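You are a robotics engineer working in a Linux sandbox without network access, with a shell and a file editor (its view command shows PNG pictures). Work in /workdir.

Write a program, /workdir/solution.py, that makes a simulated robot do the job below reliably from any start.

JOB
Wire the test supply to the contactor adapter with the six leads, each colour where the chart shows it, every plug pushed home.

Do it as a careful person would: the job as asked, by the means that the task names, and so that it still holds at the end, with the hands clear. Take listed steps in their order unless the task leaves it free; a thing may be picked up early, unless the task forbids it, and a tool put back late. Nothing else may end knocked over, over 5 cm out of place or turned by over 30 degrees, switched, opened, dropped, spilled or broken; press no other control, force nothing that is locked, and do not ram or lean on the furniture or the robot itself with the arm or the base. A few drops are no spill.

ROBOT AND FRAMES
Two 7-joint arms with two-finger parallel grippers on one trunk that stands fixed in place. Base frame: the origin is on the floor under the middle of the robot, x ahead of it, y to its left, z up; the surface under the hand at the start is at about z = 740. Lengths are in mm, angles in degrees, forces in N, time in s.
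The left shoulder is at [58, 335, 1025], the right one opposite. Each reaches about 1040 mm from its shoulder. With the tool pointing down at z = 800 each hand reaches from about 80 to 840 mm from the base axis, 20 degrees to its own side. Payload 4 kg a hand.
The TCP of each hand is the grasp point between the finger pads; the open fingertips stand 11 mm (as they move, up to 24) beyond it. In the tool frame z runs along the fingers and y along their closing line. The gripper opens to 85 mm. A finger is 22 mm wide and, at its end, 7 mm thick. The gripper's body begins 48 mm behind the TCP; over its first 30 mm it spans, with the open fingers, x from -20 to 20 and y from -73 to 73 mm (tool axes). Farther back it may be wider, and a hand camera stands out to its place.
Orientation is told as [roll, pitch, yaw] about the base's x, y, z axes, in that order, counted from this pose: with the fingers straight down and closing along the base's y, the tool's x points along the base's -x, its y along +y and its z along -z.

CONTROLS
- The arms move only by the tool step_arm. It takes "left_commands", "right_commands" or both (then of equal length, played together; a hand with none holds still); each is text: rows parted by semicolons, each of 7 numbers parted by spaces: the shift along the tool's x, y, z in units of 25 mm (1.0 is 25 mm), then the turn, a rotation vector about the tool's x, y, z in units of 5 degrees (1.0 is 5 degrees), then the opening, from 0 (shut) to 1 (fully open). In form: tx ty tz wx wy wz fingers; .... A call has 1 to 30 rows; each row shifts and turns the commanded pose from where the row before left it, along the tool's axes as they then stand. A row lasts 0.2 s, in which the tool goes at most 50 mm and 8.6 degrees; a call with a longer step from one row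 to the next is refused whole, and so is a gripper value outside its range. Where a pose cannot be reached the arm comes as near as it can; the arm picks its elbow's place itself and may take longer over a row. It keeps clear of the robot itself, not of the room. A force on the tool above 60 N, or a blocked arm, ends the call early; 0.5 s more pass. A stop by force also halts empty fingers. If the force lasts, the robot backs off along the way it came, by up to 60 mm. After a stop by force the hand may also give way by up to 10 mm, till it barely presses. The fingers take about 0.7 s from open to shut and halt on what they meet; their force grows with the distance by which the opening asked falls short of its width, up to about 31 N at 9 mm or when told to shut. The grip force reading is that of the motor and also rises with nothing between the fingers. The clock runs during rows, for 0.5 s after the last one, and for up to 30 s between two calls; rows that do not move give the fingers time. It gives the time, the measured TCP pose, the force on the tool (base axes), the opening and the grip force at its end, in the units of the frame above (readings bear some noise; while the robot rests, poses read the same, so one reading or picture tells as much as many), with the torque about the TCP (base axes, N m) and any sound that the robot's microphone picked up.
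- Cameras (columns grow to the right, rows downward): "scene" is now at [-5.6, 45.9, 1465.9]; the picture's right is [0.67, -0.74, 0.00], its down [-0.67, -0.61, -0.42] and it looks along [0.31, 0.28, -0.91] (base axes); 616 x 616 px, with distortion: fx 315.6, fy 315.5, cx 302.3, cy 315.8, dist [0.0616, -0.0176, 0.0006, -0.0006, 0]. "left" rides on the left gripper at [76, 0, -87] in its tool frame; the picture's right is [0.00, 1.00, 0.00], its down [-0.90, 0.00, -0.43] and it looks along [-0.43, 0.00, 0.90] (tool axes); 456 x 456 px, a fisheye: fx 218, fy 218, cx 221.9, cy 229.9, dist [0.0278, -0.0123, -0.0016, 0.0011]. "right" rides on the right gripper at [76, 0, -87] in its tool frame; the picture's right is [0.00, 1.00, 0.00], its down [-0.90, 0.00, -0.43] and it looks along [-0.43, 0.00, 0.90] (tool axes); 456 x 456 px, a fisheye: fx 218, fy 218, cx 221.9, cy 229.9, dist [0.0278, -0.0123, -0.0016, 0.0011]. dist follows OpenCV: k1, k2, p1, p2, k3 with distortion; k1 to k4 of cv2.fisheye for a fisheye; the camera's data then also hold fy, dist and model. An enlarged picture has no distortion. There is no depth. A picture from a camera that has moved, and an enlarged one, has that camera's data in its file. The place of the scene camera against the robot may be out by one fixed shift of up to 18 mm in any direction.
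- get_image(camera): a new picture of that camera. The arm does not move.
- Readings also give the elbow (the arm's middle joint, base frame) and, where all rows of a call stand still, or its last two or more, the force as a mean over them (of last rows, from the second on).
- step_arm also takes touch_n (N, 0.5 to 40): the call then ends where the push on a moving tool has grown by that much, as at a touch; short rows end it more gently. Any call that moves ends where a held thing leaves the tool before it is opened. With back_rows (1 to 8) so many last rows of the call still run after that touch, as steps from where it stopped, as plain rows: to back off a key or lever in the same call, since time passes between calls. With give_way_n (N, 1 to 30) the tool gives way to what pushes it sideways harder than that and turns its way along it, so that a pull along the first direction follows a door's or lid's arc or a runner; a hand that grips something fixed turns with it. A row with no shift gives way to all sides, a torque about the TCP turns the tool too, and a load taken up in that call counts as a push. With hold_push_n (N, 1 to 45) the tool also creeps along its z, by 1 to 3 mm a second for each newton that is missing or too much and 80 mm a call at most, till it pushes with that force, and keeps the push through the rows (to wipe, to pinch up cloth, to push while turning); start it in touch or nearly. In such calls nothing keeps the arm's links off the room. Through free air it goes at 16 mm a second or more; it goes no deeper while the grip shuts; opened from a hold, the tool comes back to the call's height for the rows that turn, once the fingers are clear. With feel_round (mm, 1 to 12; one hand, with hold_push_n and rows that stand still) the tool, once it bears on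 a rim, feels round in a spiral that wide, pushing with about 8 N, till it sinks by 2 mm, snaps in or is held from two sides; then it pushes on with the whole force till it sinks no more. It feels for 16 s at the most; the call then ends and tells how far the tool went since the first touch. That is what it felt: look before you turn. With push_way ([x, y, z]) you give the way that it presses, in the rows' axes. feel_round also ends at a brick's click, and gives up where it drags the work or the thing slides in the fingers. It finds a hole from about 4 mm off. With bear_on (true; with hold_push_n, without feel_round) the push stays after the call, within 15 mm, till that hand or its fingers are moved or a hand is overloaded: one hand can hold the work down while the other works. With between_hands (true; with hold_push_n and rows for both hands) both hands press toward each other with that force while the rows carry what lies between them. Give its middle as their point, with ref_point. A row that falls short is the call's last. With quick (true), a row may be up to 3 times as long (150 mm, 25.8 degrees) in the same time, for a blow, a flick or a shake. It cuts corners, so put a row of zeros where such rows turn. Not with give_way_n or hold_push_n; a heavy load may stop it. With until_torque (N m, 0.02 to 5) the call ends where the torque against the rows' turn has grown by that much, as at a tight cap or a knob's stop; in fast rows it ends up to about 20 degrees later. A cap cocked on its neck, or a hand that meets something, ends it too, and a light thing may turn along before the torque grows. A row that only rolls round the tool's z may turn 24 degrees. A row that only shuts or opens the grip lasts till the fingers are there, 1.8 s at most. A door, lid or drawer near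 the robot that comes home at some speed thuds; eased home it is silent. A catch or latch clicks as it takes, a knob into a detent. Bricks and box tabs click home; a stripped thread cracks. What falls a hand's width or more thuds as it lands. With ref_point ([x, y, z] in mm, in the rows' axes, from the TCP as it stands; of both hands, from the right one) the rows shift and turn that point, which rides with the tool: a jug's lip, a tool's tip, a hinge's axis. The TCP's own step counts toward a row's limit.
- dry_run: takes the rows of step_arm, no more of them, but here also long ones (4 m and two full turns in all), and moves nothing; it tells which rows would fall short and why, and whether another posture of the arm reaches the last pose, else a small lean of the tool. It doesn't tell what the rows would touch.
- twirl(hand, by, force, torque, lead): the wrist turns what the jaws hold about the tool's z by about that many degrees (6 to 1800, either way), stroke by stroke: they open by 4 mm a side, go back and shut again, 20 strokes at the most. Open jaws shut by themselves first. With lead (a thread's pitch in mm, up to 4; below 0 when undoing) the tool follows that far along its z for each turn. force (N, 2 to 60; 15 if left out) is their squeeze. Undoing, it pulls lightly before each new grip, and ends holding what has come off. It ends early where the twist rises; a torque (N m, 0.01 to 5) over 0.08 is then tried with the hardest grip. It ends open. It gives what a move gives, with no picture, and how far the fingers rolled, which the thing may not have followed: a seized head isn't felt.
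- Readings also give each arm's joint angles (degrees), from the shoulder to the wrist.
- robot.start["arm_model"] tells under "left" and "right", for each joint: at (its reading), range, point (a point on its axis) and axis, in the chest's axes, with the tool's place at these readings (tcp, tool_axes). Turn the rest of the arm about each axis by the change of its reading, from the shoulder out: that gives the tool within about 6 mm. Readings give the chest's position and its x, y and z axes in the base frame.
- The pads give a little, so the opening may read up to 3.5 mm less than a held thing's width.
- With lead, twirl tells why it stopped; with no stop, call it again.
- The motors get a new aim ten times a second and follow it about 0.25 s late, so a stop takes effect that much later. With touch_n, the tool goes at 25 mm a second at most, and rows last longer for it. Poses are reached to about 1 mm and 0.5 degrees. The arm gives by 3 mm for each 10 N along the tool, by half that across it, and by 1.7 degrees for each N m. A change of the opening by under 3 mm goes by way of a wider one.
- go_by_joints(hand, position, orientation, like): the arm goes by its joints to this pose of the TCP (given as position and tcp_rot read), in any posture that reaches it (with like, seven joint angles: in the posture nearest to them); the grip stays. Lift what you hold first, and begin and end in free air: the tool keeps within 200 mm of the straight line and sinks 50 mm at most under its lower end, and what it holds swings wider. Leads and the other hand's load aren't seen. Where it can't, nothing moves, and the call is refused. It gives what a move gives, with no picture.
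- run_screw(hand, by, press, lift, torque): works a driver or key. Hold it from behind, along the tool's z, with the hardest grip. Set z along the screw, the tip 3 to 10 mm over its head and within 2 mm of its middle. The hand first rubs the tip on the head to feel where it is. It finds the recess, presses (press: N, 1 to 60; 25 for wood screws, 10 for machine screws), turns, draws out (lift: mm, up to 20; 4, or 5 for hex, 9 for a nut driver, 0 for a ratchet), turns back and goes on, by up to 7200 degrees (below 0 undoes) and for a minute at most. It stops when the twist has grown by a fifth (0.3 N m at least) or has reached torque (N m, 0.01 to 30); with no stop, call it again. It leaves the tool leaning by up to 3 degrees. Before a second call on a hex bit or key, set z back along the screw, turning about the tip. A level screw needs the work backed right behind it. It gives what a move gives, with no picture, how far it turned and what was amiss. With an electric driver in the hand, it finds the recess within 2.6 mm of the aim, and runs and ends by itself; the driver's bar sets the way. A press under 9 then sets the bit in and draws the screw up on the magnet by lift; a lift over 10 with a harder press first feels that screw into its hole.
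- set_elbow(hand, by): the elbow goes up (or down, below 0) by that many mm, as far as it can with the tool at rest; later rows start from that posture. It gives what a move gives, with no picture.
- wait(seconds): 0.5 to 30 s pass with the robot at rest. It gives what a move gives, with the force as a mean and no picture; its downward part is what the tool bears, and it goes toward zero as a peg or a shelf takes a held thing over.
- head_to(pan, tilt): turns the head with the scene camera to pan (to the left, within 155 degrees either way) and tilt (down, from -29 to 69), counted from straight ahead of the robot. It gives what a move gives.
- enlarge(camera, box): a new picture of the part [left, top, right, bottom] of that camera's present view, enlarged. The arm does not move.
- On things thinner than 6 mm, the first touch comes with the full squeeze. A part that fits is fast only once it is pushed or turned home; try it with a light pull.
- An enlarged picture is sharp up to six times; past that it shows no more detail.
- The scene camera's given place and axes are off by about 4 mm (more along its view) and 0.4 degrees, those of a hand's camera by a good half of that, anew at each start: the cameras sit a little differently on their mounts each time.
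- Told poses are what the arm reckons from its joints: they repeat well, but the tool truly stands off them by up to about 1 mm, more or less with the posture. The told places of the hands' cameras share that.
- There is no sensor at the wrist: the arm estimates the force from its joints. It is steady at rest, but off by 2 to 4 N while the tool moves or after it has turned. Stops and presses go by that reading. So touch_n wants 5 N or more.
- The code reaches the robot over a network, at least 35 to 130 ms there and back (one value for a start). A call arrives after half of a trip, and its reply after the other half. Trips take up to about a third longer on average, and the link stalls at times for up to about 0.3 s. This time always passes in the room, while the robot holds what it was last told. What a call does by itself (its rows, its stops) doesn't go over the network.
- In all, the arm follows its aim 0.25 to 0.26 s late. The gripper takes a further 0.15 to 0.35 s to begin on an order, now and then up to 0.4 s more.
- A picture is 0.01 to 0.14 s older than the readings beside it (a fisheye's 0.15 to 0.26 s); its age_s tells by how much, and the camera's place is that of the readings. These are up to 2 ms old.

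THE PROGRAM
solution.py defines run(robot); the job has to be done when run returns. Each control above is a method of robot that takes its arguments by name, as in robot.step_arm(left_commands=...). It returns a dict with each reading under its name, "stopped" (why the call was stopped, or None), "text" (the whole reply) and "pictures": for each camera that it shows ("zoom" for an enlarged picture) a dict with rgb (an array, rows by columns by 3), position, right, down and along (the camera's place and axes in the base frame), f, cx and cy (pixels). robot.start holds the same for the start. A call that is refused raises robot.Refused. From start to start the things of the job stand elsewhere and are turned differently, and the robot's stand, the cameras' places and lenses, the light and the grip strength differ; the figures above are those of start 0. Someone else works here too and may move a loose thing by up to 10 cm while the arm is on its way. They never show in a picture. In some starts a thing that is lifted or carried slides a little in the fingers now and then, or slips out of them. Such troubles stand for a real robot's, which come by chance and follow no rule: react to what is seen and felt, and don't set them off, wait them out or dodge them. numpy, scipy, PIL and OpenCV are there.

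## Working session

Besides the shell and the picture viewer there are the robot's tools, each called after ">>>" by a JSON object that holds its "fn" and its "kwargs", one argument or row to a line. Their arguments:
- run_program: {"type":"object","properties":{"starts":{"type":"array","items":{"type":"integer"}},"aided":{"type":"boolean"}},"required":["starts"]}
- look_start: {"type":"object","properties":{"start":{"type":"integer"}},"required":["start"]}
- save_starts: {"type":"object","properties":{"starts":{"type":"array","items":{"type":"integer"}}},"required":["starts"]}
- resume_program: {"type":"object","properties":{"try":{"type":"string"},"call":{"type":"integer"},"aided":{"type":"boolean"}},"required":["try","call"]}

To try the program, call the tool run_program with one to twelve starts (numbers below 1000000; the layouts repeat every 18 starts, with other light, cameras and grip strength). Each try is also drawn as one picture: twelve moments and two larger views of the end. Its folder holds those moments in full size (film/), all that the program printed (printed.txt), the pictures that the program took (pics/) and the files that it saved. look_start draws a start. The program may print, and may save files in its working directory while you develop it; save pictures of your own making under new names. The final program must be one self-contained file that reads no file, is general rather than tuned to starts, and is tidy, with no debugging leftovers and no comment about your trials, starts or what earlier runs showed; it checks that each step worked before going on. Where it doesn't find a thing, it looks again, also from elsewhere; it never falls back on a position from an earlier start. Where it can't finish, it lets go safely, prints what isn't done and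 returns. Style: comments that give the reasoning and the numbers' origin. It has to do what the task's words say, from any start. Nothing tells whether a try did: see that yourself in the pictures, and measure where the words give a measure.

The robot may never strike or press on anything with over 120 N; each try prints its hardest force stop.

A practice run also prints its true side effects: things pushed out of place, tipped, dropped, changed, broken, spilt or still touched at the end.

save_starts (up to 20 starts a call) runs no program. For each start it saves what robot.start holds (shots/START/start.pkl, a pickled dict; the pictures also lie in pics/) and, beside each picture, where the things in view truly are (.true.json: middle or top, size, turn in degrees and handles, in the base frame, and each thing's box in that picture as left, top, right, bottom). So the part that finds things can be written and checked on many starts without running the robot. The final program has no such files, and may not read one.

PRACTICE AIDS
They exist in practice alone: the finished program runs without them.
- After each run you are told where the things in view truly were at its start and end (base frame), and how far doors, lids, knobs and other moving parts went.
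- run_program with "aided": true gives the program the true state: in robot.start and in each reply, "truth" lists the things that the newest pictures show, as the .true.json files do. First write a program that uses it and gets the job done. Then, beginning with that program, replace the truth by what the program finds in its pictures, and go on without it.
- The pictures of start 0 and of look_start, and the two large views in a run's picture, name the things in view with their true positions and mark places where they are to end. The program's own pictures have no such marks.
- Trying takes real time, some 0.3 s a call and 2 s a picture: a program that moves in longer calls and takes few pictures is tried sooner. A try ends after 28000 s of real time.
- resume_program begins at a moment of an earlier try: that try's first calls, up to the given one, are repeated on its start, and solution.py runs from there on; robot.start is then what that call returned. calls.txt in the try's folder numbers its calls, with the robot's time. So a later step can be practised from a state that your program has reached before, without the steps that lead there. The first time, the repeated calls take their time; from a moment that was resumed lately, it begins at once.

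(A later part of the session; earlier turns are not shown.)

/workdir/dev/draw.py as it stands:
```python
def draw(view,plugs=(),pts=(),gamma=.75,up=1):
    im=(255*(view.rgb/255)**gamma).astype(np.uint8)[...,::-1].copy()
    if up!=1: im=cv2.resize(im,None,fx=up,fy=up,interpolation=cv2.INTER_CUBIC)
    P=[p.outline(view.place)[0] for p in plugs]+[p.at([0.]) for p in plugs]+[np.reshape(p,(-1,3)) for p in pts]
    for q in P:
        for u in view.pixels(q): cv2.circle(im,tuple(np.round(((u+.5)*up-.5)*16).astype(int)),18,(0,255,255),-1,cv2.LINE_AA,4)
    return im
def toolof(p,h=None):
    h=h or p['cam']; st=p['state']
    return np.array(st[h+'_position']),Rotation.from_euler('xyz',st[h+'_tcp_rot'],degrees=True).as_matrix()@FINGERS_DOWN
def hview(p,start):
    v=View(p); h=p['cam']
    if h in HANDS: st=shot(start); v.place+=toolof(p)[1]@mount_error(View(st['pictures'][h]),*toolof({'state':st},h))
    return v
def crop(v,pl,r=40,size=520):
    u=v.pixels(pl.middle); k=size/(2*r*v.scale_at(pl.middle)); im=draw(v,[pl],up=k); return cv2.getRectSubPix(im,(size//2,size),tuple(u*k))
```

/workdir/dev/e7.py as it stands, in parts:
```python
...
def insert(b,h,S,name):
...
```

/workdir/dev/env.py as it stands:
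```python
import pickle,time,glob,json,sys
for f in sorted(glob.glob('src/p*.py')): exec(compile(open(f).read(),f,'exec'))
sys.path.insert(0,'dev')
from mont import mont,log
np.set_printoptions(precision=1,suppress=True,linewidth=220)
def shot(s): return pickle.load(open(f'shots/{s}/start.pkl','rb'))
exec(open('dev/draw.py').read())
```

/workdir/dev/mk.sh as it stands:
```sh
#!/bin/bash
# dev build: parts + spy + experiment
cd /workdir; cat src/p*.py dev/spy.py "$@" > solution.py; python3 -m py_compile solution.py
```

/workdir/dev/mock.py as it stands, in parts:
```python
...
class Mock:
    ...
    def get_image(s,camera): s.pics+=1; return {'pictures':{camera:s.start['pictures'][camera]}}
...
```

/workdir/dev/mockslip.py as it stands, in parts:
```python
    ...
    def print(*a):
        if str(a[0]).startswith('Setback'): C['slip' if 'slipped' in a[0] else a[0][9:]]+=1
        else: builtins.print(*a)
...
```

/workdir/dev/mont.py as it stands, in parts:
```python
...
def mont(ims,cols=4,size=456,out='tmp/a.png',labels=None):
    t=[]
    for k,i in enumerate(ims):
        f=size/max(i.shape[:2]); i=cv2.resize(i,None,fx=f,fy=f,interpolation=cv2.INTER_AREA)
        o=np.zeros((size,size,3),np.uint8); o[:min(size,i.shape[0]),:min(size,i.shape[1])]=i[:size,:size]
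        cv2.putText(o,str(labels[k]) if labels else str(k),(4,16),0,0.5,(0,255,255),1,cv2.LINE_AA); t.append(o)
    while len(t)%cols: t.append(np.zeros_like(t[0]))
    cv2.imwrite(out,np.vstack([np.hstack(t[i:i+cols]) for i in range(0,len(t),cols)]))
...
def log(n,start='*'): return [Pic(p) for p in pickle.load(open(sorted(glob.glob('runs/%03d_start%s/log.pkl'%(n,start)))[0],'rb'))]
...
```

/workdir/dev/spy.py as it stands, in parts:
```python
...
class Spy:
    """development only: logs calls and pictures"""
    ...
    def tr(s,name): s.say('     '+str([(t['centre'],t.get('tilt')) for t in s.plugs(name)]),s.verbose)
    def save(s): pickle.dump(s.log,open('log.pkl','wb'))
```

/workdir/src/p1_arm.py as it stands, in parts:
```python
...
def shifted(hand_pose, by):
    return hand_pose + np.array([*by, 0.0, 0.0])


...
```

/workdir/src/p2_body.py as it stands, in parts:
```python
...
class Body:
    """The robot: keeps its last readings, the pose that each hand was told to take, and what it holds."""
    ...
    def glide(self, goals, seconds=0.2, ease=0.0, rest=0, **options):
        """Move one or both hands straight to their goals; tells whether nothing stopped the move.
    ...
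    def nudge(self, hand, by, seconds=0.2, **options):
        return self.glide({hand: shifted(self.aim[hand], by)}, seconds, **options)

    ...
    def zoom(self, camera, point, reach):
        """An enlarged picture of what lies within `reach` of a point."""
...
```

View /workdir/tmp/a.png

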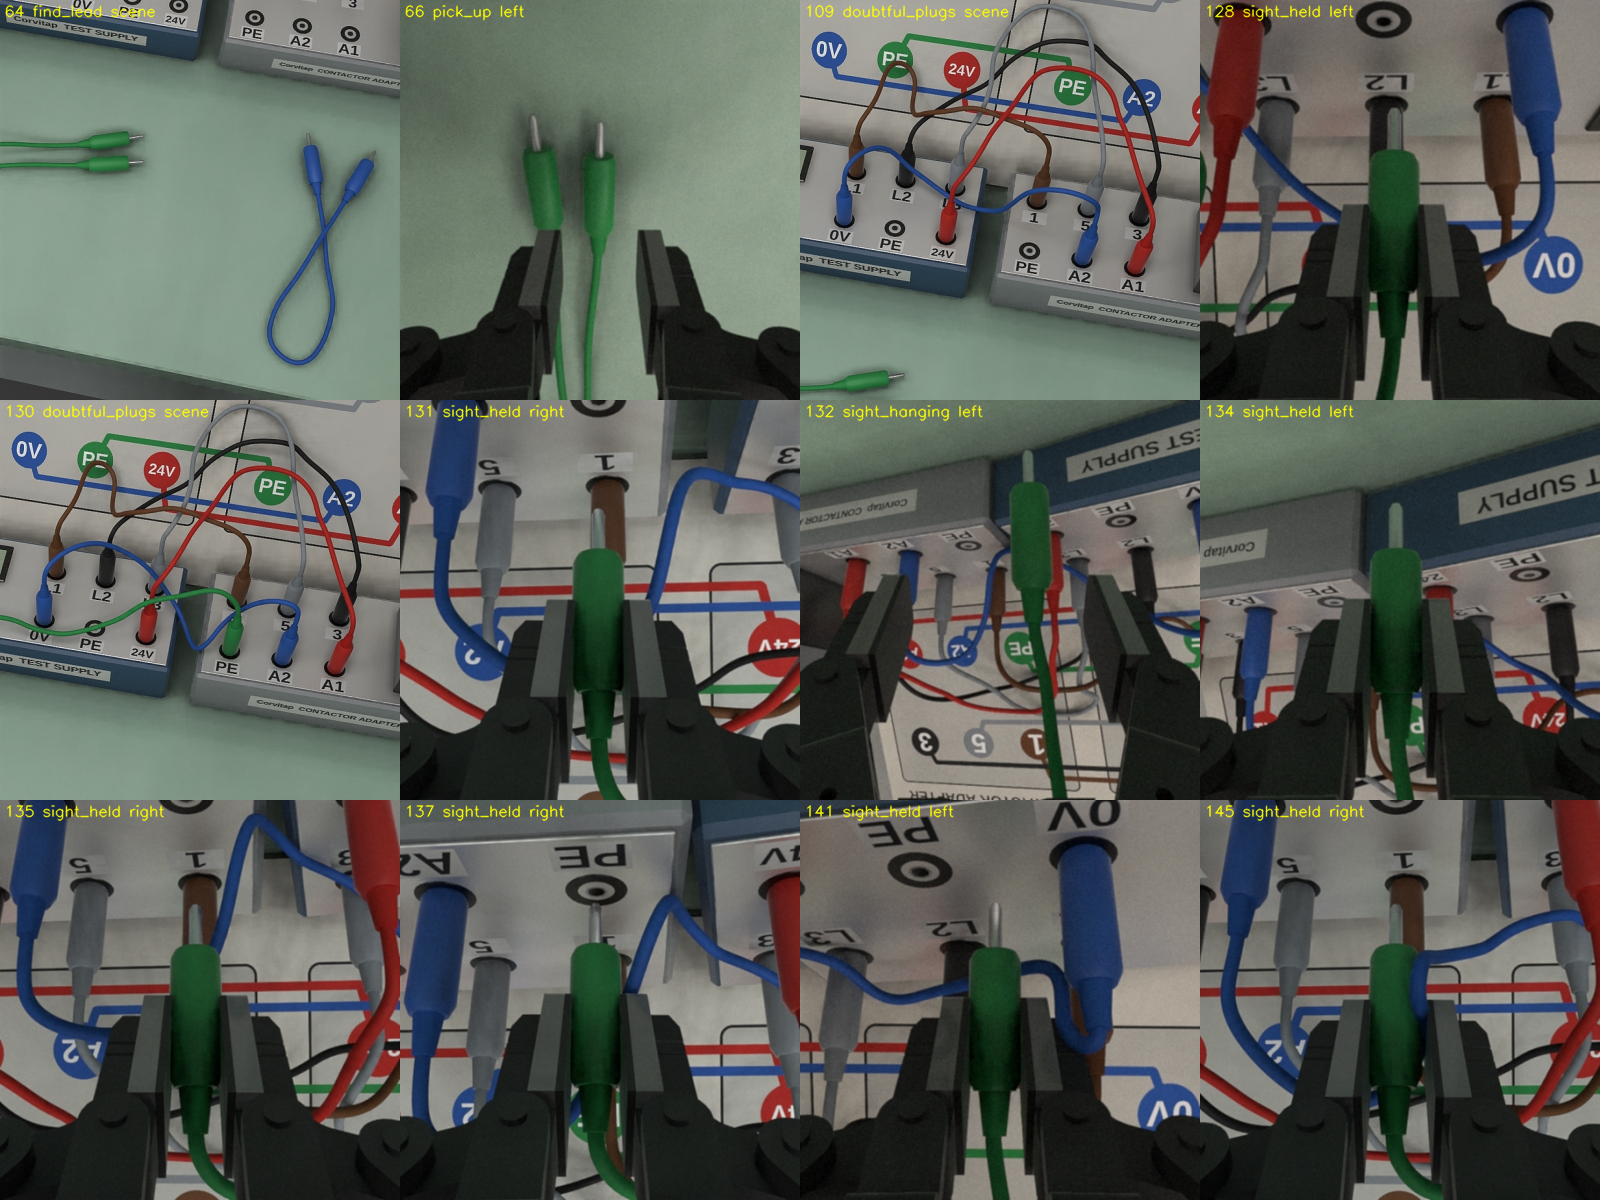

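```bash
cd /workdir && ls runs/026_start34/film; cat > dev/tr.sh <<'E'
#!/bin/bash
# tr.sh RUN FROM TO [q]
f=$(ls /workdir/runs/$1*/trace.txt | head -1)
awk -v a=$2 -v b=$3 '/^#/{n=substr($1,2)+0} n>=a&&n<=b' $f | if [ "$4" = q ]; then sed 's/step_ //; s/find_//; s/_plug//' | grep -v enlar | cut -c1-260; else sed 's/ q\[[^]]*\]//g; s/step_ //; s/find_//; s/_plug//; s/\[[0-9]*|/[/' | grep -v enlar | cut -c1-170; fi | head -70
E
dev/tr.sh 026_start34 412 455 | grep -v "fit_panel\|hanging"; sed -n '466,472p' runs/026_start34/calls.txt | cut -c1-100
```

```text
00_0s.png
01_59s.png
02_93s.png
03_157s.png
04_248s.png
05_389s.png
06_534s.png
07_737s.png
08_911s.png
09_1123s.png
10_1312s.png
11_1551s.png
#412 [673.0] nudge<pick_up | l [358.0,59.8,876.5] [0,105] F[3.0,-1.4,-2.1] w12.9
#413 [678.3] reach<pick_up | l [320.8,66.0,1042.8] [-30,-20] F[-0.8,0.4,-0.3] w12.9
#414 [682.6] nudge<pick_up | l [320.1,65.6,1133.0] [-30,-20] F[0.1,0.5,-1.4] w12.2
#415 [686.4] pick_up<next_step | l [360.4,26.1,1160.1] [-30,-20] F[0.2,0.5,0.0] w12.2
#416 [687.9] set_fingers<catch_free | r [381.9,-438.9,1184.6] [0,162] F[0.9,0.8,0.5] w55.1
#417 [690.2] go_by by_joints<reach | r [378.6,-418.4,1075.8] [-19,-155] F[0.9,0.2,1.1] w55.1
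#418 [692.2] go_by by_joints<reach | r [417.5,-366.8,999.6] [-35,-103] F[0.1,-0.8,2.7] w55.1
#419 [694.2] go_by by_joints<reach | r [445.1,-224.7,933.4] [-40,-40] F[0.3,-4.7,2.7] w55.1
#420 [696.3] go_by by_joints<reach | r [347.7,-31.9,883.8] [-40,20] F[2.0,-7.4,1.5] w55.1
#421 [697.6] catch_free<next_step | r [394.0,-15.6,863.8] [-40,20] F[1.5,-7.4,1.9] w55.1
#423 [699.5] catch<catch_free | r [427.1,-6.9,853.5] [-40,20] F[1.3,-7.2,2.3] w55.1
#425 [701.5] set_fingers<grip | r [427.1,-6.8,853.4] [-40,20] F[1.7,-7.2,1.8] w13.3
      held green [433.   -3.8 835.7] ax [-0.03 -0.01  1.  ] merit 0.59 vs expected [-2.5 -0.2  2. ] off [-0.9  0.2 -0.3]
#427 [703.8] carry<take_anew | l [379.4,87.6,1005.7] [-22,-20] F[-0.7,-0.1,-0.2] w12.2 | r [380.1,-87.9,1006.1] [-22,21] F[2.6,-6.9,2.5] w13.3
#428 [705.7] carry<take_anew | l [414.7,7.3,853.6] [-40,-20] F[-1.6,0.1,0.2] w12.2 | r [393.3,-15.0,1142.0] [-18,21] F[1.7,-7.7,1.7] w13.3
#429 [707.1] set_fingers<let_go | l [414.6,7.4,853.6] [-40,-20] F[-0.3,0.4,0.0] w48.3
#431 [709.0] catch<take_anew | l [409.3,17.8,855.7] [-40,-20] F[-0.1,-0.5,-1.1] w48.3
#433 [710.9] catch<take_anew | l [407.3,22.2,855.8] [-40,-19] F[1.5,0.1,-0.8] w48.3
#435 [712.6] catch<take_anew | l [409.4,22.3,856.3] [-40,-20] F[-1.2,-0.5,0.0] w48.3
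#437 [714.4] catch<take_anew | l [408.9,20.5,855.3] [-40,-20] F[-0.9,-0.1,-0.7] w48.3
#439 [716.2] catch<take_anew | l [412.1,18.2,856.2] [-40,-20] F[-0.4,1.7,-0.4] w48.3
#441 [717.9] set_fingers<grip | l [411.9,18.3,856.0] [-40,-20] F[-0.7,1.4,-0.4] w12.9
      held green [418.5  16.5 836.2] ax [ 0. -0.  1.] merit 0.51 vs expected [-1.8  1.2 -0.1] off [-0.5  1.5 -0.8]
#443 [720.2] carry<carry_over | l [378.4,89.3,1006.3] [-22,-20] F[0.4,0.3,-0.9] w12.9 | r [380.0,-88.3,1005.9] [-22,20] F[2.8,-6.5,2.3] w13.3
#444 [721.9] carry<carry_over | l [468.9,120.6,962.5] [-15,0] F[-0.5,0.3,-0.2] w12.9 | r [468.8,-88.8,962.0] [-15,-4] F[1.9,-5.7,1.7] w13.3
#445 [723.6] connect<next_step | r [498.1,-40.2,870.3] [-40,-4] F[0.8,-6.4,2.2] w13.3
      held green [504.5 -40.1 852.6] ax [-0.03  0.    1.  ] merit 0.60 vs expected [-0.2 -0.2  0. ] off [-0.4 -0.1 -0.4]
#447 [725.4] line_up<hole | r [498.8,-42.0,836.8] [-40,-4] F[1.1,-5.2,3.8] w13.3
      held green [505.9 -42.1 818.9] ax [0.03 0.01 1.  ] merit 0.57 vs expected [ 0.8 -0.  -0.2] off [-0.1 -0.1 -0.1]
#449 [726.7] line_up<hole | r [500.7,-41.3,837.3] [-40,-4] F[0.4,-5.2,3.8] w13.3
#450 [728.0] nudge<press | r [500.7,-41.2,832.0] [-40,-4] F[-1.0,-6.1,12.2] w13.3
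#451 [728.8] nudge<press | r [501.1,-41.6,832.0] [-40,-4] F[-0.3,-5.0,5.0] w13.3
#452 [732.0] hole<plug_in | r [499.3,-40.8,824.2] [-41,-3] F[1.1,-5.2,3.8] w13.3 !! the right tool went since the first touch: [-1.7, 1.1, -7.5] !! stopped in row 3 (righ
#453 [733.4] nudge<press | r [499.5,-41.1,819.1] [-42,-4] F[-3.1,-9.2,20.8] w13.3 !! heard: snap
#454 [734.3] nudge<press | r [499.7,-41.3,819.2] [-41,-4] F[1.1,-5.7,3.4] w13.3
#455 [735.5] set_fingers<let_go | r [499.5,-40.6,819.0] [-41,-4] F[1.7,-4.8,3.3] w23.1
466 752.0 s step_arm
467 752.9 s step_arm
468 754.1 s step_arm
469 755.4 s step_arm
470 756.8 s step_arm
471 762.1 s go_by_joints
472 762.4 s enlarge
```

```bash
cd /workdir && python3 -c "
import cv2
i=cv2.imread('runs/026_start34/film/07_737s.png'); print(i.shape); h=i.shape[0]
cv2.imwrite('tmp/a.png',cv2.resize(i[int(.15*h):int(.62*h),int(.38*h):int(.85*h)],(800,800),interpolation=cv2.INTER_CUBIC))"; ls dev; cat > dev/x1.py <<'E'
def run(robot):
    spy=Spy(robot,False)
    body=Body(spy)
    def pics():
        body.zoom('scene',np.array([500,30,860.]),150)
        body.zoom('right',np.array([500,30,860.]),130)
        spy.get_image(camera='left')
    pics()
    body.glide({'left':shifted(body.aim['left'],[-29,0,34.8])},0.6); pics()
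    for _ in range(2):
        body.glide({'left':shifted(body.aim['left'],[-12,0,33])},0.6); pics()
    spy.save()
E
dev/mk.sh dev/x1.py
```

```text
(400, 640, 3)
a1.py
a10.py
a11.py
a12.py
a13.py
a14.py
a15.py
a16.py
a17.py
a18.py
a2.py
a3.py
a4.py
a5.py
a6.py
a7.py
a8.py
a9.py
draw.py
e1.py
e10.py
e11.py
e12.py
e13.py
e14.py
e15.py
e2.py
e3.py
e4.py
e5.py
e6.py
e7.py
e8.py
e9.py
ed.py
env.py
few.py
full.py
kin0.py
lib0.py
lib1.py
mk.sh
mock.py
mocks.sh
mockslip.py
model0.py
mont.py
spy.py
tr.sh
```

View /workdir/tmp/a.png

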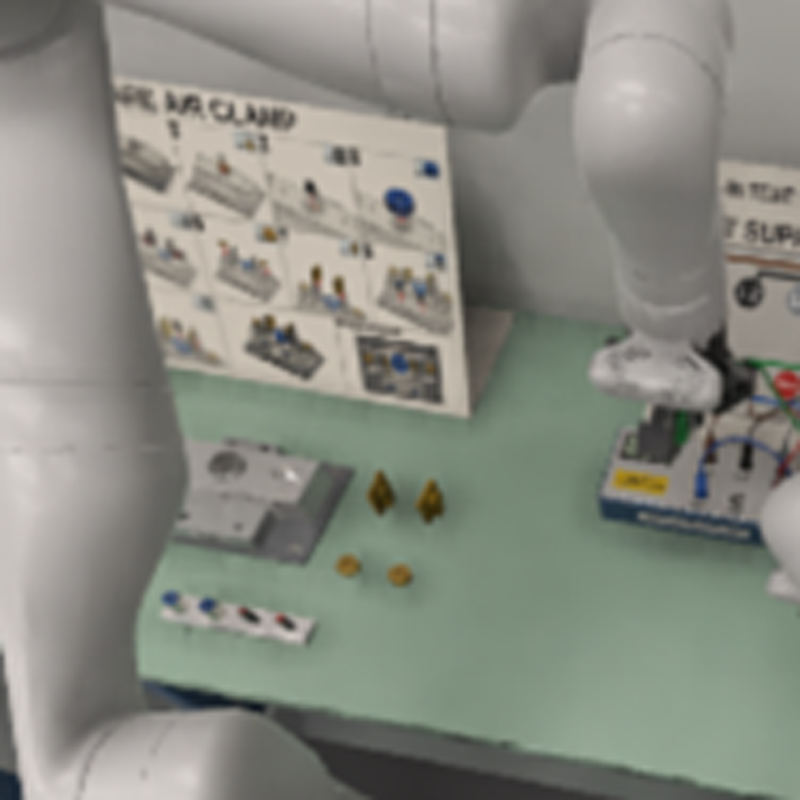

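>>> {"fn": "resume_program", "kwargs": {
  "try": "026_start34",
  "call": 468,
  "aided": true
}}

```text
start 34: the program ran to its end; ended at 761 s after 18 calls; force stops 0; side effects: green test lead is still touched; picture: runs/027_start34/film.png
truly, at the start (base frame, mm): red lead middle [306.0, 235.0, 743.0]; red plug middle [403.0, 286.0, 746.0], turned -74.0 degrees; red plug middle [415.0, 244.0, 746.0], turned -74.0 degrees; grey lead middle [250.0, 86.0, 744.0]; grey plug middle [324.0, 166.0, 746.0], turned -55.0 degrees; grey plug middle [352.0, 129.0, 746.0], turned -55.0 degrees; green lead middle [281.0, 79.0, 744.0]; green plug middle [391.0, 80.0, 746.0], turned -101.0 degrees; green plug middle [383.0, 36.0, 746.0], turned -100.0 degrees; brown lead middle [292.0, -78.0, 743.0]; brown plug middle [395.0, -41.0, 746.0], turned -82.0 degrees; brown plug middle [401.0, -84.0, 746.0], turned -82.0 degrees; blue lead middle [291.0, -124.0, 746.0]; blue plug middle [394.0, -112.0, 747.0], turned 104.0 degrees; blue plug middle [391.0, -153.0, 746.0], turned 67.0 degrees; black lead middle [283.0, -212.0, 743.0]
truly, at the end (base frame, mm): red lead middle [560.0, -48.0, 862.0]; red plug middle [506.0, 26.0, 800.0], turned -101.0 degrees; red plug middle [507.0, -126.0, 800.0], turned -114.0 degrees; grey lead middle [613.0, -29.0, 863.0]; grey plug middle [556.0, 26.0, 800.0], turned -105.0 degrees; grey plug middle [557.0, -84.0, 800.0], turned -94.0 degrees; green lead middle [460.0, 15.0, 902.0]; green plug middle [507.0, -42.0, 801.0], turned -49.0 degrees; green plug middle [463.0, 68.0, 828.0], turned -179.0 degrees; brown lead middle [595.0, 46.0, 846.0]; brown plug middle [557.0, -42.0, 800.0], turned -97.0 degrees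; brown plug middle [556.0, 110.0, 800.0], turned -53.0 degrees; blue lead middle [531.0, 14.0, 830.0]; blue plug middle [506.0, 110.0, 800.0], turned 132.0 degrees; blue plug middle [509.0, -83.0, 810.0], turned 96.0 degrees; black lead middle [605.0, -35.0, 854.0]
```

```bash
cd /workdir; python3 dev/mont.py 27 "[0,3,6,9,1,4,7,10,2,5,8,11]" 4 400; cut -c1-170 runs/027*/trace.txt | grep step
```

```text
#7 [20|756.3] step_ run<<module> | l [470.6,67.7,854.4] [-40,0] F[0.3,-0.1,-0.4] w23.5 q[12,47,-56,125,102,67,44]
#11 [31|758.1] step_ run<<module> | l [460.3,69.4,884.7] [-39,0] F[2.3,-0.4,-5.9] w23.1 q[11,42,-60,125,96,67,48]
#15 [43|760.0] step_ run<<module> | l [447.0,67.6,921.1] [-40,0] F[-0.4,-0.4,-0.9] w23.5 q[9,37,-64,124,89,66,53] !! heard: pop
```

View /workdir/tmp/a.png

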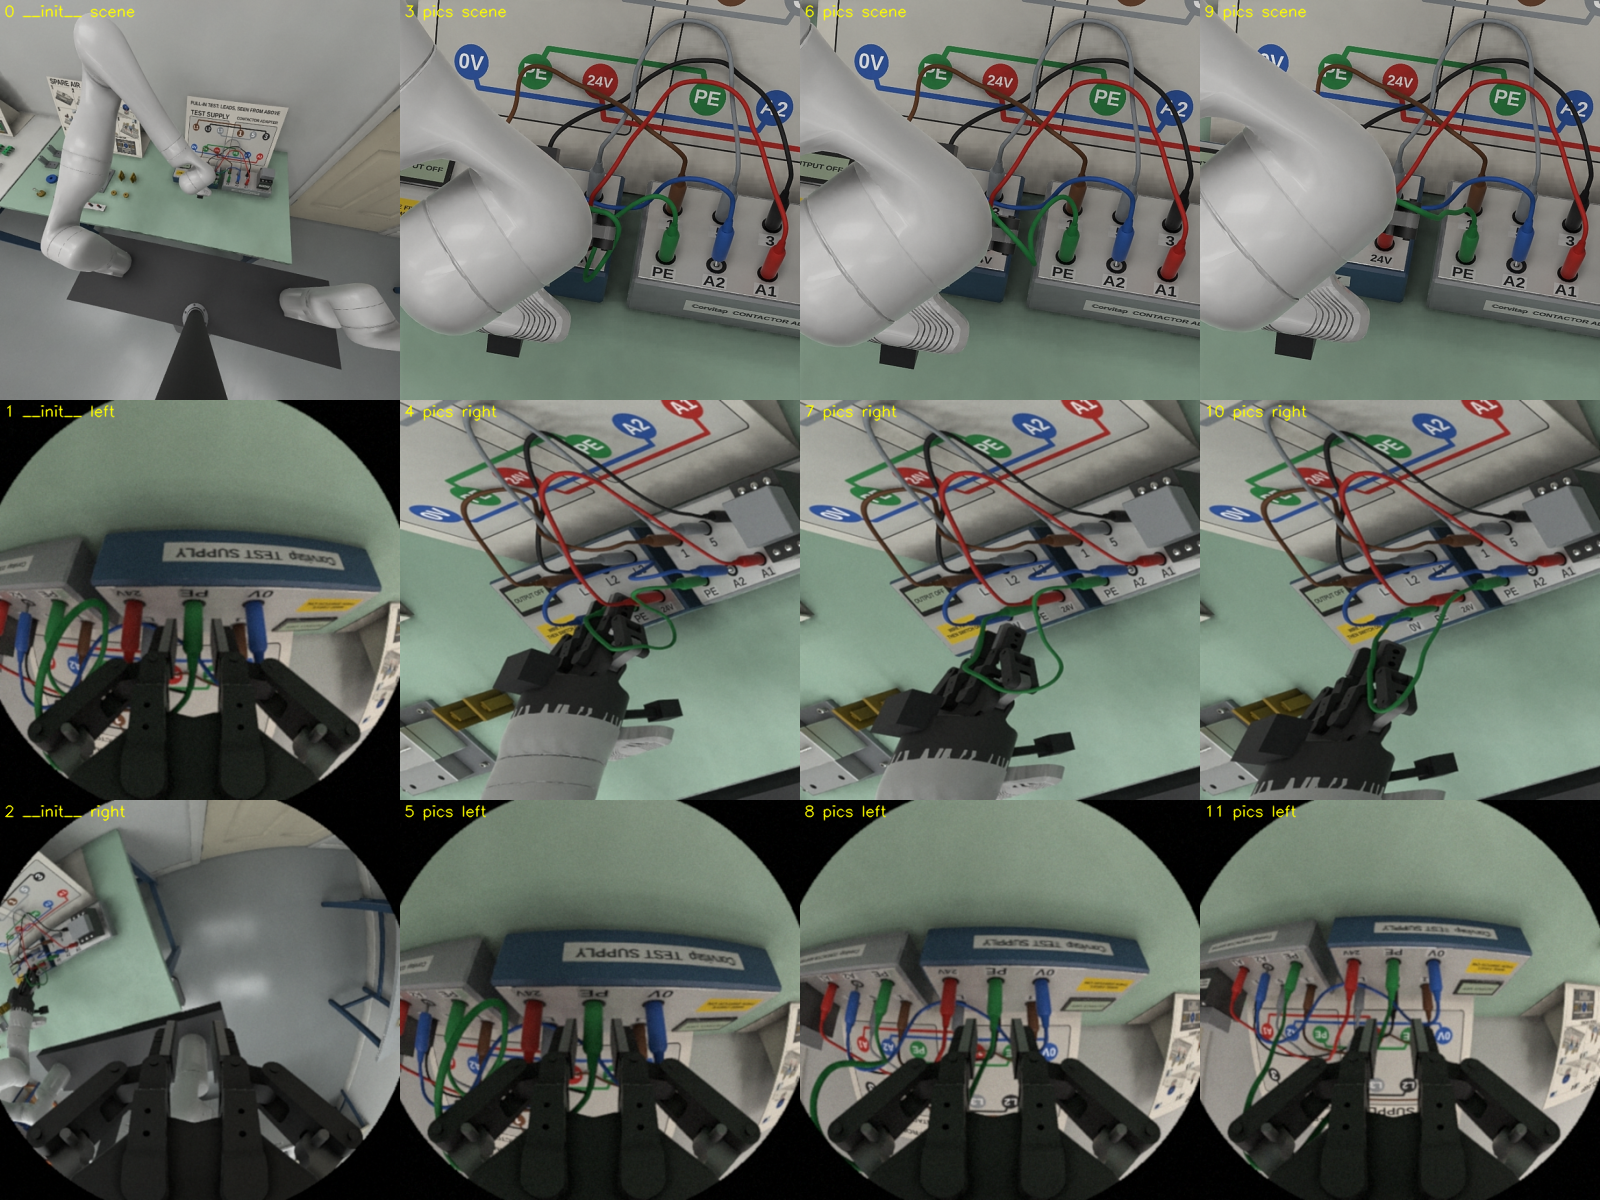

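```bash
cd /workdir && cat > dev/a19.py <<'E'
exec(open('dev/env.py').read())
n,s=eval(sys.argv[1]); L=log(n,s)
print([t for t in L[3]['truth'] if 'red' in t['name']][:2]); print({t['name'] for p in L for t in p['truth'] or []})
tr=open(glob.glob('runs/%03d_start%s/trace.txt'%(n,s))[0]).read().split('\n')
col=None; last=None
for l in tr:
    if l.startswith('====='): col=l.split()[1]; print('\n',col,end=': ')
    if ' pic' in l and l.split()[-1].startswith('pic') and col and col!='black':
        i=int(l.split()[-1][3:]); p=L[i]
        if i>130: break
        T=[t for t in p['truth'] or [] if t['name']==col+' plug']
        key=(p['tag'],p['cam'])
        if key!=last and p['tag'] in('pick_up','sight_held'):
            print(p['tag'][-4:],p['cam'][0],round(p['state'][p['cam']+'_tcp_rot'][2]),[(round(t['centre'][1]),round(t['centre'][2]),round(t.get('turn',t.get('yaw',0)))) for t in T],end=' | ')
        last=key
E
python3 dev/a19.py "26,34"
```

```text
[{'name': 'red lead', 'centre': [306.0, 235.0, 743.0], 'corners': [[241.0, 233.0, 742.0], [253.0, 200.0, 742.0], [389.0, 237.0, 746.0], [377.0, 279.0, 746.0]], 'top_z': 746.0}, {'name': 'red plug', 'centre': [403.0, 286.0, 746.0], 'size': [13.0, 13.0, 58.0], 'yaw': -74.0, 'tilt': 90, 'foot_top_z': [740.0, 753.0]}]
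{'black lead', 'red lead', 'blue lead', 'brown plug', 'grey plug', 'red plug', 'brown lead', 'green plug', 'grey lead', 'green lead', 'blue plug'}

 black: 
 grey: k_up l -144 [(166, 746, -55), (129, 746, -55)] | held r 20 [(24, 1142, 70), (15, 836, -70)] | held l -20 [(12, 834, -122), (-16, 1119, -70)] | held r -4 [(76, 940, -108), (-84, 848, -94)] | held l 3 [(26, 849, -99), (-84, 800, -94)] | 
 brown: k_up r -172 [(-41, 746, -82), (-84, 746, -82)] | held l -19 [(-27, 1142, 111), (-1, 835, -68)] | held r 20 [(-11, 831, -72), (16, 1121, -70)] | held l -8 [(-42, 800, -96), (111, 848, -56)] | 
 green: k_up l 111 [(62, 746, -175), (58, 746, -166)] | k_up l 110 [(62, 746, -175), (58, 746, -166)] | k_up l 113 [(63, 746, 40), (58, 746, -166)] | k_up l 113 [(63, 746, -161), (58, 746, -166)] | k_up l 112 [(64, 746, -174), (58, 746, -165)] | 
 blue: k_up r -166 [(-112, 747, 104), (-153, 746, 67)] | held l -20 [(4, 837, 116), (-24, 1141, -70)] | held r 21 [(16, 1120, 113), (-11, 834, 115)] | held l -4 [(111, 849, 131), (-84, 800, 101)] | 
 red: k_up l -163 [(286, 746, -74), (244, 746, -74)] | held r 20 [(25, 1144, 70), (9, 842, -92)] | held l -20 [(10, 838, -108), (-16, 1119, -91)] | held r 0 [(60, 941, -101), (-125, 849, -113)] | held l -12 [(26, 850, -101), (-126, 800, -113)] | 
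 black: 
 grey: 
 brown: 
 green: k_up l 112 [(65, 746, -172), (58, 746, -166)] | k_up l 112 [(65, 746, -172), (58, 746, -166)] | held r 20 [(-4, 834, -35), (22, 1141, -19)] | held l -20 [(-16, 1121, -37), (15, 835, -153)] | held r -4 [(-40, 851, -59), (120, 941, -130)] | held l -1 [(-42, 800, -56), (71, 846, -133)] | 
 blue: 
 red: 
 black: 
 grey: 
 brown: 
 green: 
```

```bash
cd /workdir && cat > dev/ends.py <<'E'
import sys; sys.path.insert(0,'dev')
from mont import *
R=eval(sys.argv[1]); ims=[]
for n,s in R:
    ims.append([p for p in log(n,s) if p['tag']=='doubtful_plugs'][0]['rgb'][...,::-1].copy())
mont(ims,int(sys.argv[2]),int(sys.argv[3]),labels=R)
E
python3 dev/ends.py "[(23,12),(25,3),(26,19),(26,35),(26,22),(26,34)]" 3 460; dev/tr.sh 026_start19 74 84;  dev/tr.sh 026_start22 192 203 q; for s in 19 35 22; do grep "plug_rise" runs/026_start$s/trace.txt | awk '{printf "%s %.1f%s, ",$2,$3,($3=="None"?"N":"")}'; echo; grep -c pop runs/026_start$s/trace.txt; done
```

```text
      lyings grey [691.4 247.6 746.5] hd 104 cl 0.15 off [16.9  8.7  0.5]; [647.3 236.1 746.5] hd 103 cl 0.12 off [14.8  8.1  0.5]
#75 [124.3] reach<travel | l [647.1,236.0,895.7] [0,103] F[2.0,-1.4,-2.2] w23.7
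      lyings grey [633.9 226.2 746.5] hd 105 cl 0.00 off [ 1.4 -1.7  0.5]; [676.1 240.2 746.5] hd 104 cl 0.00 off [1.6 1.3 0.5]
#77 [126.6] reach<travel | l [676.2,240.4,810.3] [0,104] F[1.3,-2.9,-0.5] w23.7
      lyings grey [675.2 236.6 746.5] hd -75 cl 0.00 off [-0.3  1.5  0.5]; [632.4 227.7 746.5] hd 105 cl 0.01 off [-0.1 -0.2  0.5]
>>> Setback: the grey plug is not where it was seen.
#79 [128.4] withdraw<rest | l [675.8,240.4,880.6] [0,104] F[1.2,-2.0,-1.4] w23.7
#80 [132.6] reach<rest | l [374.2,455.3,1183.4] [0,-159] F[2.3,-2.6,-2.5] w23.7
      lyings grey [691.5 247.7 746.5] hd 104 cl 0.15 off [17.   8.7  0.5]; [647.4 236.  746.5] hd 104 cl 0.12 off [14.9  8.1  0.5]
#82 [137.7] reach<travel | l [646.7,235.6,894.9] [0,104] F[2.8,-2.4,-2.7] w23.7
      lyings grey [676.9 238.6 746.5] hd 104 cl 0.00 off [ 2.4 -0.3  0.5]; [633.3 228.2 746.5] hd 103 cl 0.01 off [0.7 0.3 0.5]
#84 [140.0] reach<travel | l [677.8,238.5,810.7] [0,104] F[2.0,-2.1,-1.5] w23.7
#192 [626|314.2] reach<travel | l [755.7,142.8,898.6] [12,128] F[-1.6,-0.2,0.8] w23.5 q[12,58,2,40,-10,73,42]
      lyings red [735.2 142.8 746.5] hd 129 cl 0.00 off [1.4 1.3 0.5]; [758.9 176.2 746.5] hd 145 cl 0.14 off [1.5 0.  0.5]
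#194 [630|316.4] reach<travel | l [734.0,145.1,813.4] [12,128] F[0.7,-1.2,0.4] w23.5 q[12,59,1,55,-10,57,44]
      lyings red [734.9 143.  746.5] hd 129 cl 0.15 off [1.2 1.4 0.5]
#196 [633|318.0] pick_up<next_step | l [732.5,145.4,783.8] [12,129] F[0.4,-1.1,0.8] w23.5 q[12,60,1,57,-10,53,44]
#197 [635|319.4] pick_up<next_step | l [733.0,144.5,768.1] [12,129] F[-0.9,0.9,0.9] w23.5 q[12,62,0,57,-10,52,45]
#198 [637|320.8] set_fingers<grip | l [733.1,145.4,768.0] [12,129] F[-2.4,0.0,0.1] w12.8 q[12,62,0,57,-10,52,45]
#199 [641|322.3] nudge<pick_up | l [733.0,145.8,878.1] [12,129] F[-2.0,0.6,-1.5] w12.3 q[13,55,2,52,-11,65,43]
   REFUSED go_by_joints ['by_joints', 'reach'] {'hand': 'left', 'position': [732.0, 205.0, 1044.0], 'orientation': [0.0, -30.0, -65.0], 'like': [8.0, 45.0, 26.0, 49.0, -47.0, 82.0, -101.0]} it found no way there; nothing moved
   REFUSED go_by_joints ['by_joints', 'reach'] {'hand': 'left', 'position': [732.0, 205.0, 1044.0], 'orientation': [0.0, -30.0, -65.0], 'like': [3.0, 44.0, 13.0, 49.0, -38.0, 79.0, -105.0]} it found no way there; nothing moved
   REFUSED go_by_joints ['by_joints', 'reach'] {'hand': 'left', 'position': [732.0, 205.0, 1044.0], 'orientation': [0.0, -30.0, -65.0], 'like': [13.0, 47.0, 38.0, 49.0, -56.0, 86.0, -99.0]} it found no way there; nothing moved
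   REFUSED go_by_joints ['by_joints', 'reach'] {'hand': 'left', 'position': [732.0, 205.0, 1044.0], 'orientation': [0.0, -30.0, -65.0], 'like': [-2.0, 44.0, -0.0, 48.0, -28.0, 76.0, -109.0]} it found no way there; nothing moved
   REFUSED go_by_joints ['by_joints', 'reach'] {'hand': 'left', 'position': [732.0, 205.0, 1044.0], 'orientation': [0.0, -30.0, -65.0], 'like': [16.0, 49.0, 50.0, 50.0, -65.0, 90.0, -96.0]} it found no way there; nothing moved
   REFUSED go_by_joints ['by_joints', 'reach'] {'hand': 'left', 'position': [732.0, 205.0, 1044.0], 'orientation': [0.0, -30.0, -65.0], 'like': [-7.0, 45.0, -13.0, 48.0, -18.0, 75.0, -113.0]} it found no way there; nothing moved
   REFUSED go_by_joints ['by_joints', 'reach'] {'hand': 'left', 'position': [732.0, 205.0, 1044.0], 'orientation': [0.0, -30.0, -65.0], 'like': [-11.0, 47.0, -26.0, 48.0, -8.0, 73.0, -118.0]} it found no way there; nothing moved
   REFUSED go_by_joints ['by_joints', 'reach'] {'hand': 'left', 'position': [732.0, 205.0, 1044.0], 'orientation': [0.0, -30.0, -65.0], 'like': [19.0, 52.0, 61.0, 50.0, -74.0, 94.0, -95.0]} it found no way there; nothing moved
   REFUSED go_by_joints ['by_joints', 'reach'] {'hand': 'left', 'position': [732.0, 205.0, 1044.0], 'orientation': [0.0, -30.0, -65.0], 'like': [-15.0, 49.0, -38.0, 47.0, 2.0, 73.0, -123.0]} it found no way there; nothing moved
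   REFUSED go_by_joints ['by_joints', 'reach'] {'hand': 'left', 'position': [732.0, 205.0, 1044.0], 'orientation': [0.0, -30.0, -65.0], 'like': [-18.0, 51.0, -49.0, 47.0, 13.0, 74.0, -128.0]} it found no way there; nothing moved
   REFUSED go_by_joints ['by_joints', 'reach'] {'hand': 'left', 'position': [732.0, 205.0, 1044.0], 'orientation': [0.0, -30.0, -65.0], 'like': [-20.0, 54.0, -60.0, 47.0, 23.0, 75.0, -132.0]} it found no way there; nothing moved
   REFUSED go_by_joints ['by_joints', 'reach'] {'hand': 'left', 'position': [732.0, 205.0, 1044.0], 'orientation': [0.0, -30.0, -65.0], 'like': [-22.0, 57.0, -70.0, 47.0, 33.0, 77.0, -136.0]} it found no way there; nothing moved
   REFUSED go_by_joints ['by_joints', 'reach'] {'hand': 'left', 'position': [732.0, 205.0, 1044.0], 'orientation': [0.0, -30.0, -65.0], 'like': [21.0, 55.0, 71.0, 50.0, -82.0, 99.0, -94.0]} it found no way there; nothing moved
>>> Setback: the left arm has no free way to its goal.
   REFUSED go_by_joints ['by_joints', 'reach'] {'hand': 'left', 'position': [564.0, -27.0, 1210.0], 'orientation': [0.0, -30.0, -65.0], 'like': [34.0, 26.0, 16.0, 50.0, -28.0, 82.0, -137.0]} it found no way there; nothing moved
   REFUSED go_by_joints ['by_joints', 'reach'] {'hand': 'left', 'position': [564.0, -27.0, 1210.0], 'orientation': [0.0, -30.0, -65.0], 'like': [26.0, 26.0, -0.0, 50.0, -19.0, 80.0, -141.0]} it found no way there; nothing moved
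   REFUSED go_by_joints ['by_joints', 'reach'] {'hand': 'left', 'position': [564.0, -27.0, 1210.0], 'orientation': [0.0, -30.0, -65.0], 'like': [42.0, 27.0, 32.0, 51.0, -37.0, 85.0, -133.0]} it found no way there; nothing moved
   REFUSED go_by_joints ['by_joints', 'reach'] {'hand': 'left', 'position': [564.0, -27.0, 1210.0], 'orientation': [0.0, -30.0, -65.0], 'like': [18.0, 27.0, -16.0, 50.0, -9.0, 79.0, -146.0]} it found no way there; nothing moved
   REFUSED go_by_joints ['by_joints', 'reach'] {'hand': 'left', 'position': [564.0, -27.0, 1210.0], 'orientation': [0.0, -30.0, -65.0], 'like': [48.0, 29.0, 46.0, 51.0, -45.0, 88.0, -129.0]} it found no way there; nothing moved
   REFUSED go_by_joints ['by_joints', 'reach'] {'hand': 'left', 'position': [564.0, -27.0, 1210.0], 'orientation': [0.0, -30.0, -65.0], 'like': [11.0, 29.0, -32.0, 49.0, 1.0, 79.0, -151.0]} it found no way there; nothing moved
   REFUSED go_by_joints ['by_joints', 'reach'] {'hand': 'left', 'position': [564.0, -27.0, 1210.0], 'orientation': [0.0, -30.0, -65.0], 'like': [52.0, 32.0, 60.0, 51.0, -54.0, 92.0, -126.0]} it found no way there; nothing moved
   REFUSED go_by_joints ['by_joints', 'reach'] {'hand': 'left', 'position': [564.0, -27.0, 1210.0], 'orientation': [0.0, -30.0, -65.0], 'like': [56.0, 35.0, 71.0, 52.0, -62.0, 96.0, -124.0]} it found no way there; nothing moved
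   REFUSED go_by_joints ['by_joints', 'reach'] {'hand': 'left', 'position': [564.0, -27.0, 1210.0], 'orientation': [0.0, -30.0, -65.0], 'like': [6.0, 32.0, -46.0, 49.0, 11.0, 79.0, -156.0]} it found no way there; nothing moved
   REFUSED go_by_joints ['by_joints', 'reach'] {'hand': 'left', 'position': [564.0, -27.0, 1210.0], 'orientation': [0.0, -30.0, -65.0], 'like': [57.0, 38.0, 82.0, 52.0, -71.0, 101.0, -122.0]} it found no way there; nothing moved
   REFUSED go_by_joints ['by_joints', 'reach'] {'hand': 'left', 'position': [564.0, -27.0, 1210.0], 'orientation': [0.0, -30.0, -65.0], 'like': [3.0, 35.0, -59.0, 49.0, 21.0, 80.0, -161.0]} it found no way there; nothing moved
   REFUSED go_by_joints ['by_joints', 'reach'] {'hand': 'left', 'position': [564.0, -27.0, 1210.0], 'orientation': [0.0, -30.0, -65.0], 'like': [0.0, 38.0, -70.0, 49.0, 30.0, 82.0, -165.0]} it found no way there; nothing moved
   REFUSED go_by_joints ['by_joints', 'reach'] {'hand': 'left', 'position': [564.0, -27.0, 1210.0], 'orientation': [0.0, -30.0, -65.0], 'like': [-1.0, 41.0, -80.0, 48.0, 40.0, 85.0, -169.0]} it found no way there; nothing moved
>>> Setback: the left arm has no free way to its goal.
   REFUSED go_by_joints ['by_joints', 'reach'] {'hand': 'left', 'position': [564.0, -27.0, 1210.0], 'orientation': [0.0, -30.0, -65.0], 'like': [34.0, 26.0, 16.0, 50.0, -28.0, 82.0, -137.0]} it found no way there; nothing moved
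   REFUSED go_by_joints ['by_joints', 'reach'] {'hand': 'left', 'position': [564.0, -27.0, 1210.0], 'orientation': [0.0, -30.0, -65.0], 'like': [26.0, 26.0, -0.0, 50.0, -19.0, 80.0, -141.0]} it found no way there; nothing moved
   REFUSED go_by_joints ['by_joints', 'reach'] {'hand': 'left', 'position': [564.0, -27.0, 1210.0], 'orientation': [0.0, -30.0, -65.0], 'like': [42.0, 27.0, 32.0, 51.0, -37.0, 85.0, -133.0]} it found no way there; nothing moved
   REFUSED go_by_joints ['by_joints', 'reach'] {'hand': 'left', 'position': [564.0, -27.0, 1210.0], 'orientation': [0.0, -30.0, -65.0], 'like': [18.0, 27.0, -16.0, 50.0, -9.0, 79.0, -146.0]} it found no way there; nothing moved
   REFUSED go_by_joints ['by_joints', 'reach'] {'hand': 'left', 'position': [564.0, -27.0, 1210.0], 'orientation': [0.0, -30.0, -65.0], 'like': [48.0, 29.0, 46.0, 51.0, -45.0, 88.0, -129.0]} it found no way there; nothing moved
   REFUSED go_by_joints ['by_joints', 'reach'] {'hand': 'left', 'position': [564.0, -27.0, 1210.0], 'orientation': [0.0, -30.0, -65.0], 'like': [11.0, 29.0, -32.0, 49.0, 1.0, 79.0, -151.0]} it found no way there; nothing moved
   REFUSED go_by_joints ['by_joints', 'reach'] {'hand': 'left', 'position': [564.0, -27.0, 1210.0], 'orientation': [0.0, -30.0, -65.0], 'like': [52.0, 32.0, 60.0, 51.0, -54.0, 92.0, -126.0]} it found no way there; nothing moved
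   REFUSED go_by_joints ['by_joints', 'reach'] {'hand': 'left', 'position': [564.0, -27.0, 1210.0], 'orientation': [0.0, -30.0, -65.0], 'like': [56.0, 35.0, 71.0, 52.0, -62.0, 96.0, -124.0]} it found no way there; nothing moved
   REFUSED go_by_joints ['by_joints', 'reach'] {'hand': 'left', 'position': [564.0, -27.0, 1210.0], 'orientation': [0.0, -30.0, -65.0], 'like': [6.0, 32.0, -46.0, 49.0, 11.0, 79.0, -156.0]} it found no way there; nothing moved
   REFUSED go_by_joints ['by_joints', 'reach'] {'hand': 'left', 'position': [564.0, -27.0, 1210.0], 'orientation': [0.0, -30.0, -65.0], 'like': [57.0, 38.0, 82.0, 52.0, -71.0, 101.0, -122.0]} it found no way there; nothing moved
   REFUSED go_by_joints ['by_joints', 'reach'] {'hand': 'left', 'position': [564.0, -27.0, 1210.0], 'orientation': [0.0, -30.0, -65.0], 'like': [3.0, 35.0, -59.0, 49.0, 21.0, 80.0, -161.0]} it found no way there; nothing moved
   REFUSED go_by_joints ['by_joints', 'reach'] {'hand': 'left', 'position': [564.0, -27.0, 1210.0], 'orientation': [0.0, -30.0, -65.0], 'like': [0.0, 38.0, -70.0, 49.0, 30.0, 82.0, -165.0]} it found no way there; nothing moved
   REFUSED go_by_joints ['by_joints', 'reach'] {'hand': 'left', 'position': [564.0, -27.0, 1210.0], 'orientation': [0.0, -30.0, -65.0], 'like': [-1.0, 41.0, -80.0, 48.0, 40.0, 85.0, -169.0]} it found no way there; nothing moved
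>>> Setback: the left arm has no free way to its goal.
#200 [678|332.0] reach<put_down | l [679.4,70.5,942.6] [0,-148] F[0.3,1.6,-1.5] w12.8 q[28,58,22,32,-18,92,-49]
#201 [688|335.8] reach<put_down | l [620.9,2.0,1006.6] [-22,-65] F[0.4,1.4,-2.4] w12.8 q[38,38,30,67,-38,68,-120]
#202 [710|344.7] nudge<put_down | l [621.3,2.4,797.7] [-22,-65] F[-2.8,-1.3,1.5] w12.3 q[34,51,20,82,-49,41,-102]
#203 [714|346.1] set_fingers<let_go | l [621.3,2.2,797.8] [-22,-65] F[-2.9,-0.2,1.3] w40.5 q[34,51,20,82,-49,41,-102]
green 0.1, red -1.8, brown 2.9, grey -0.9, red -2.1, black 1.3, black 1.1, green -0.5, grey -2.5, blue 0.6, blue -0.9, brown 1.2, 
0
black 0.5, brown 0.7, red -1.0, blue -0.1, grey -0.0, blue -0.4, grey 0.7, red -1.2, green -0.6, brown 0.5, green -0.5, black 0.4, 
0
green 0.1, black 1.9, black 1.6, green 1.1, brown 2.4, red -1.4, blue -0.1, grey 1.9, grey 0.1, red -1.6, blue -0.9, brown 1.1, 
0
```

View /workdir/tmp/a.png

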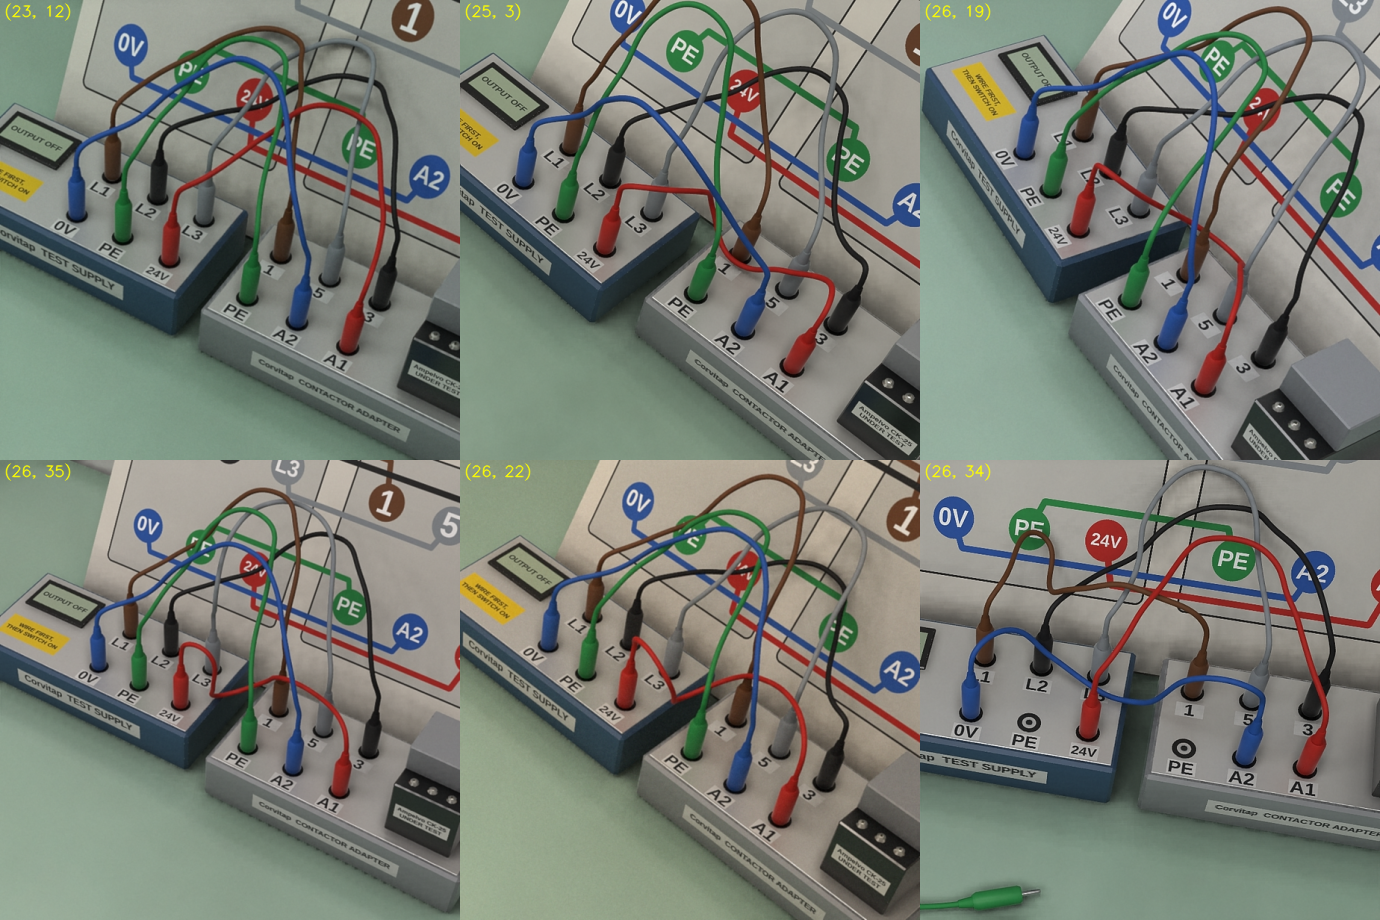

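```bash
cd /workdir && sed -i 's/| grep -v enlar/| grep -v "enlar\\|REFUSED"/g' dev/tr.sh && cat > dev/x1.py <<'E'
def run(robot):
    spy=Spy(robot,False)
    body=Body(spy)
    def pics(): body.zoom('right',np.array([480,50,880.]),130)
    body.nudge('left',[-29,0,34.8],0.6); pics()
    print(body.nudge('left',[-24,0,66],0.6,touch_n=6),body.reading['left_force'],body.reading['text'][-300:]); pics()
    print(body.nudge('left',[5,0,-15],0.6))
    for _ in range(3):
        print(body.nudge('left',[-5,40,0],0.6,touch_n=6),body.reading['left_force']); pics()
    print(body.nudge('left',[-5,0,60],0.6,touch_n=6),body.reading['left_force']); pics()
    print(body.sounds)
    spy.save()
E
dev/mk.sh dev/x1.py
```

```text
(no output)
```

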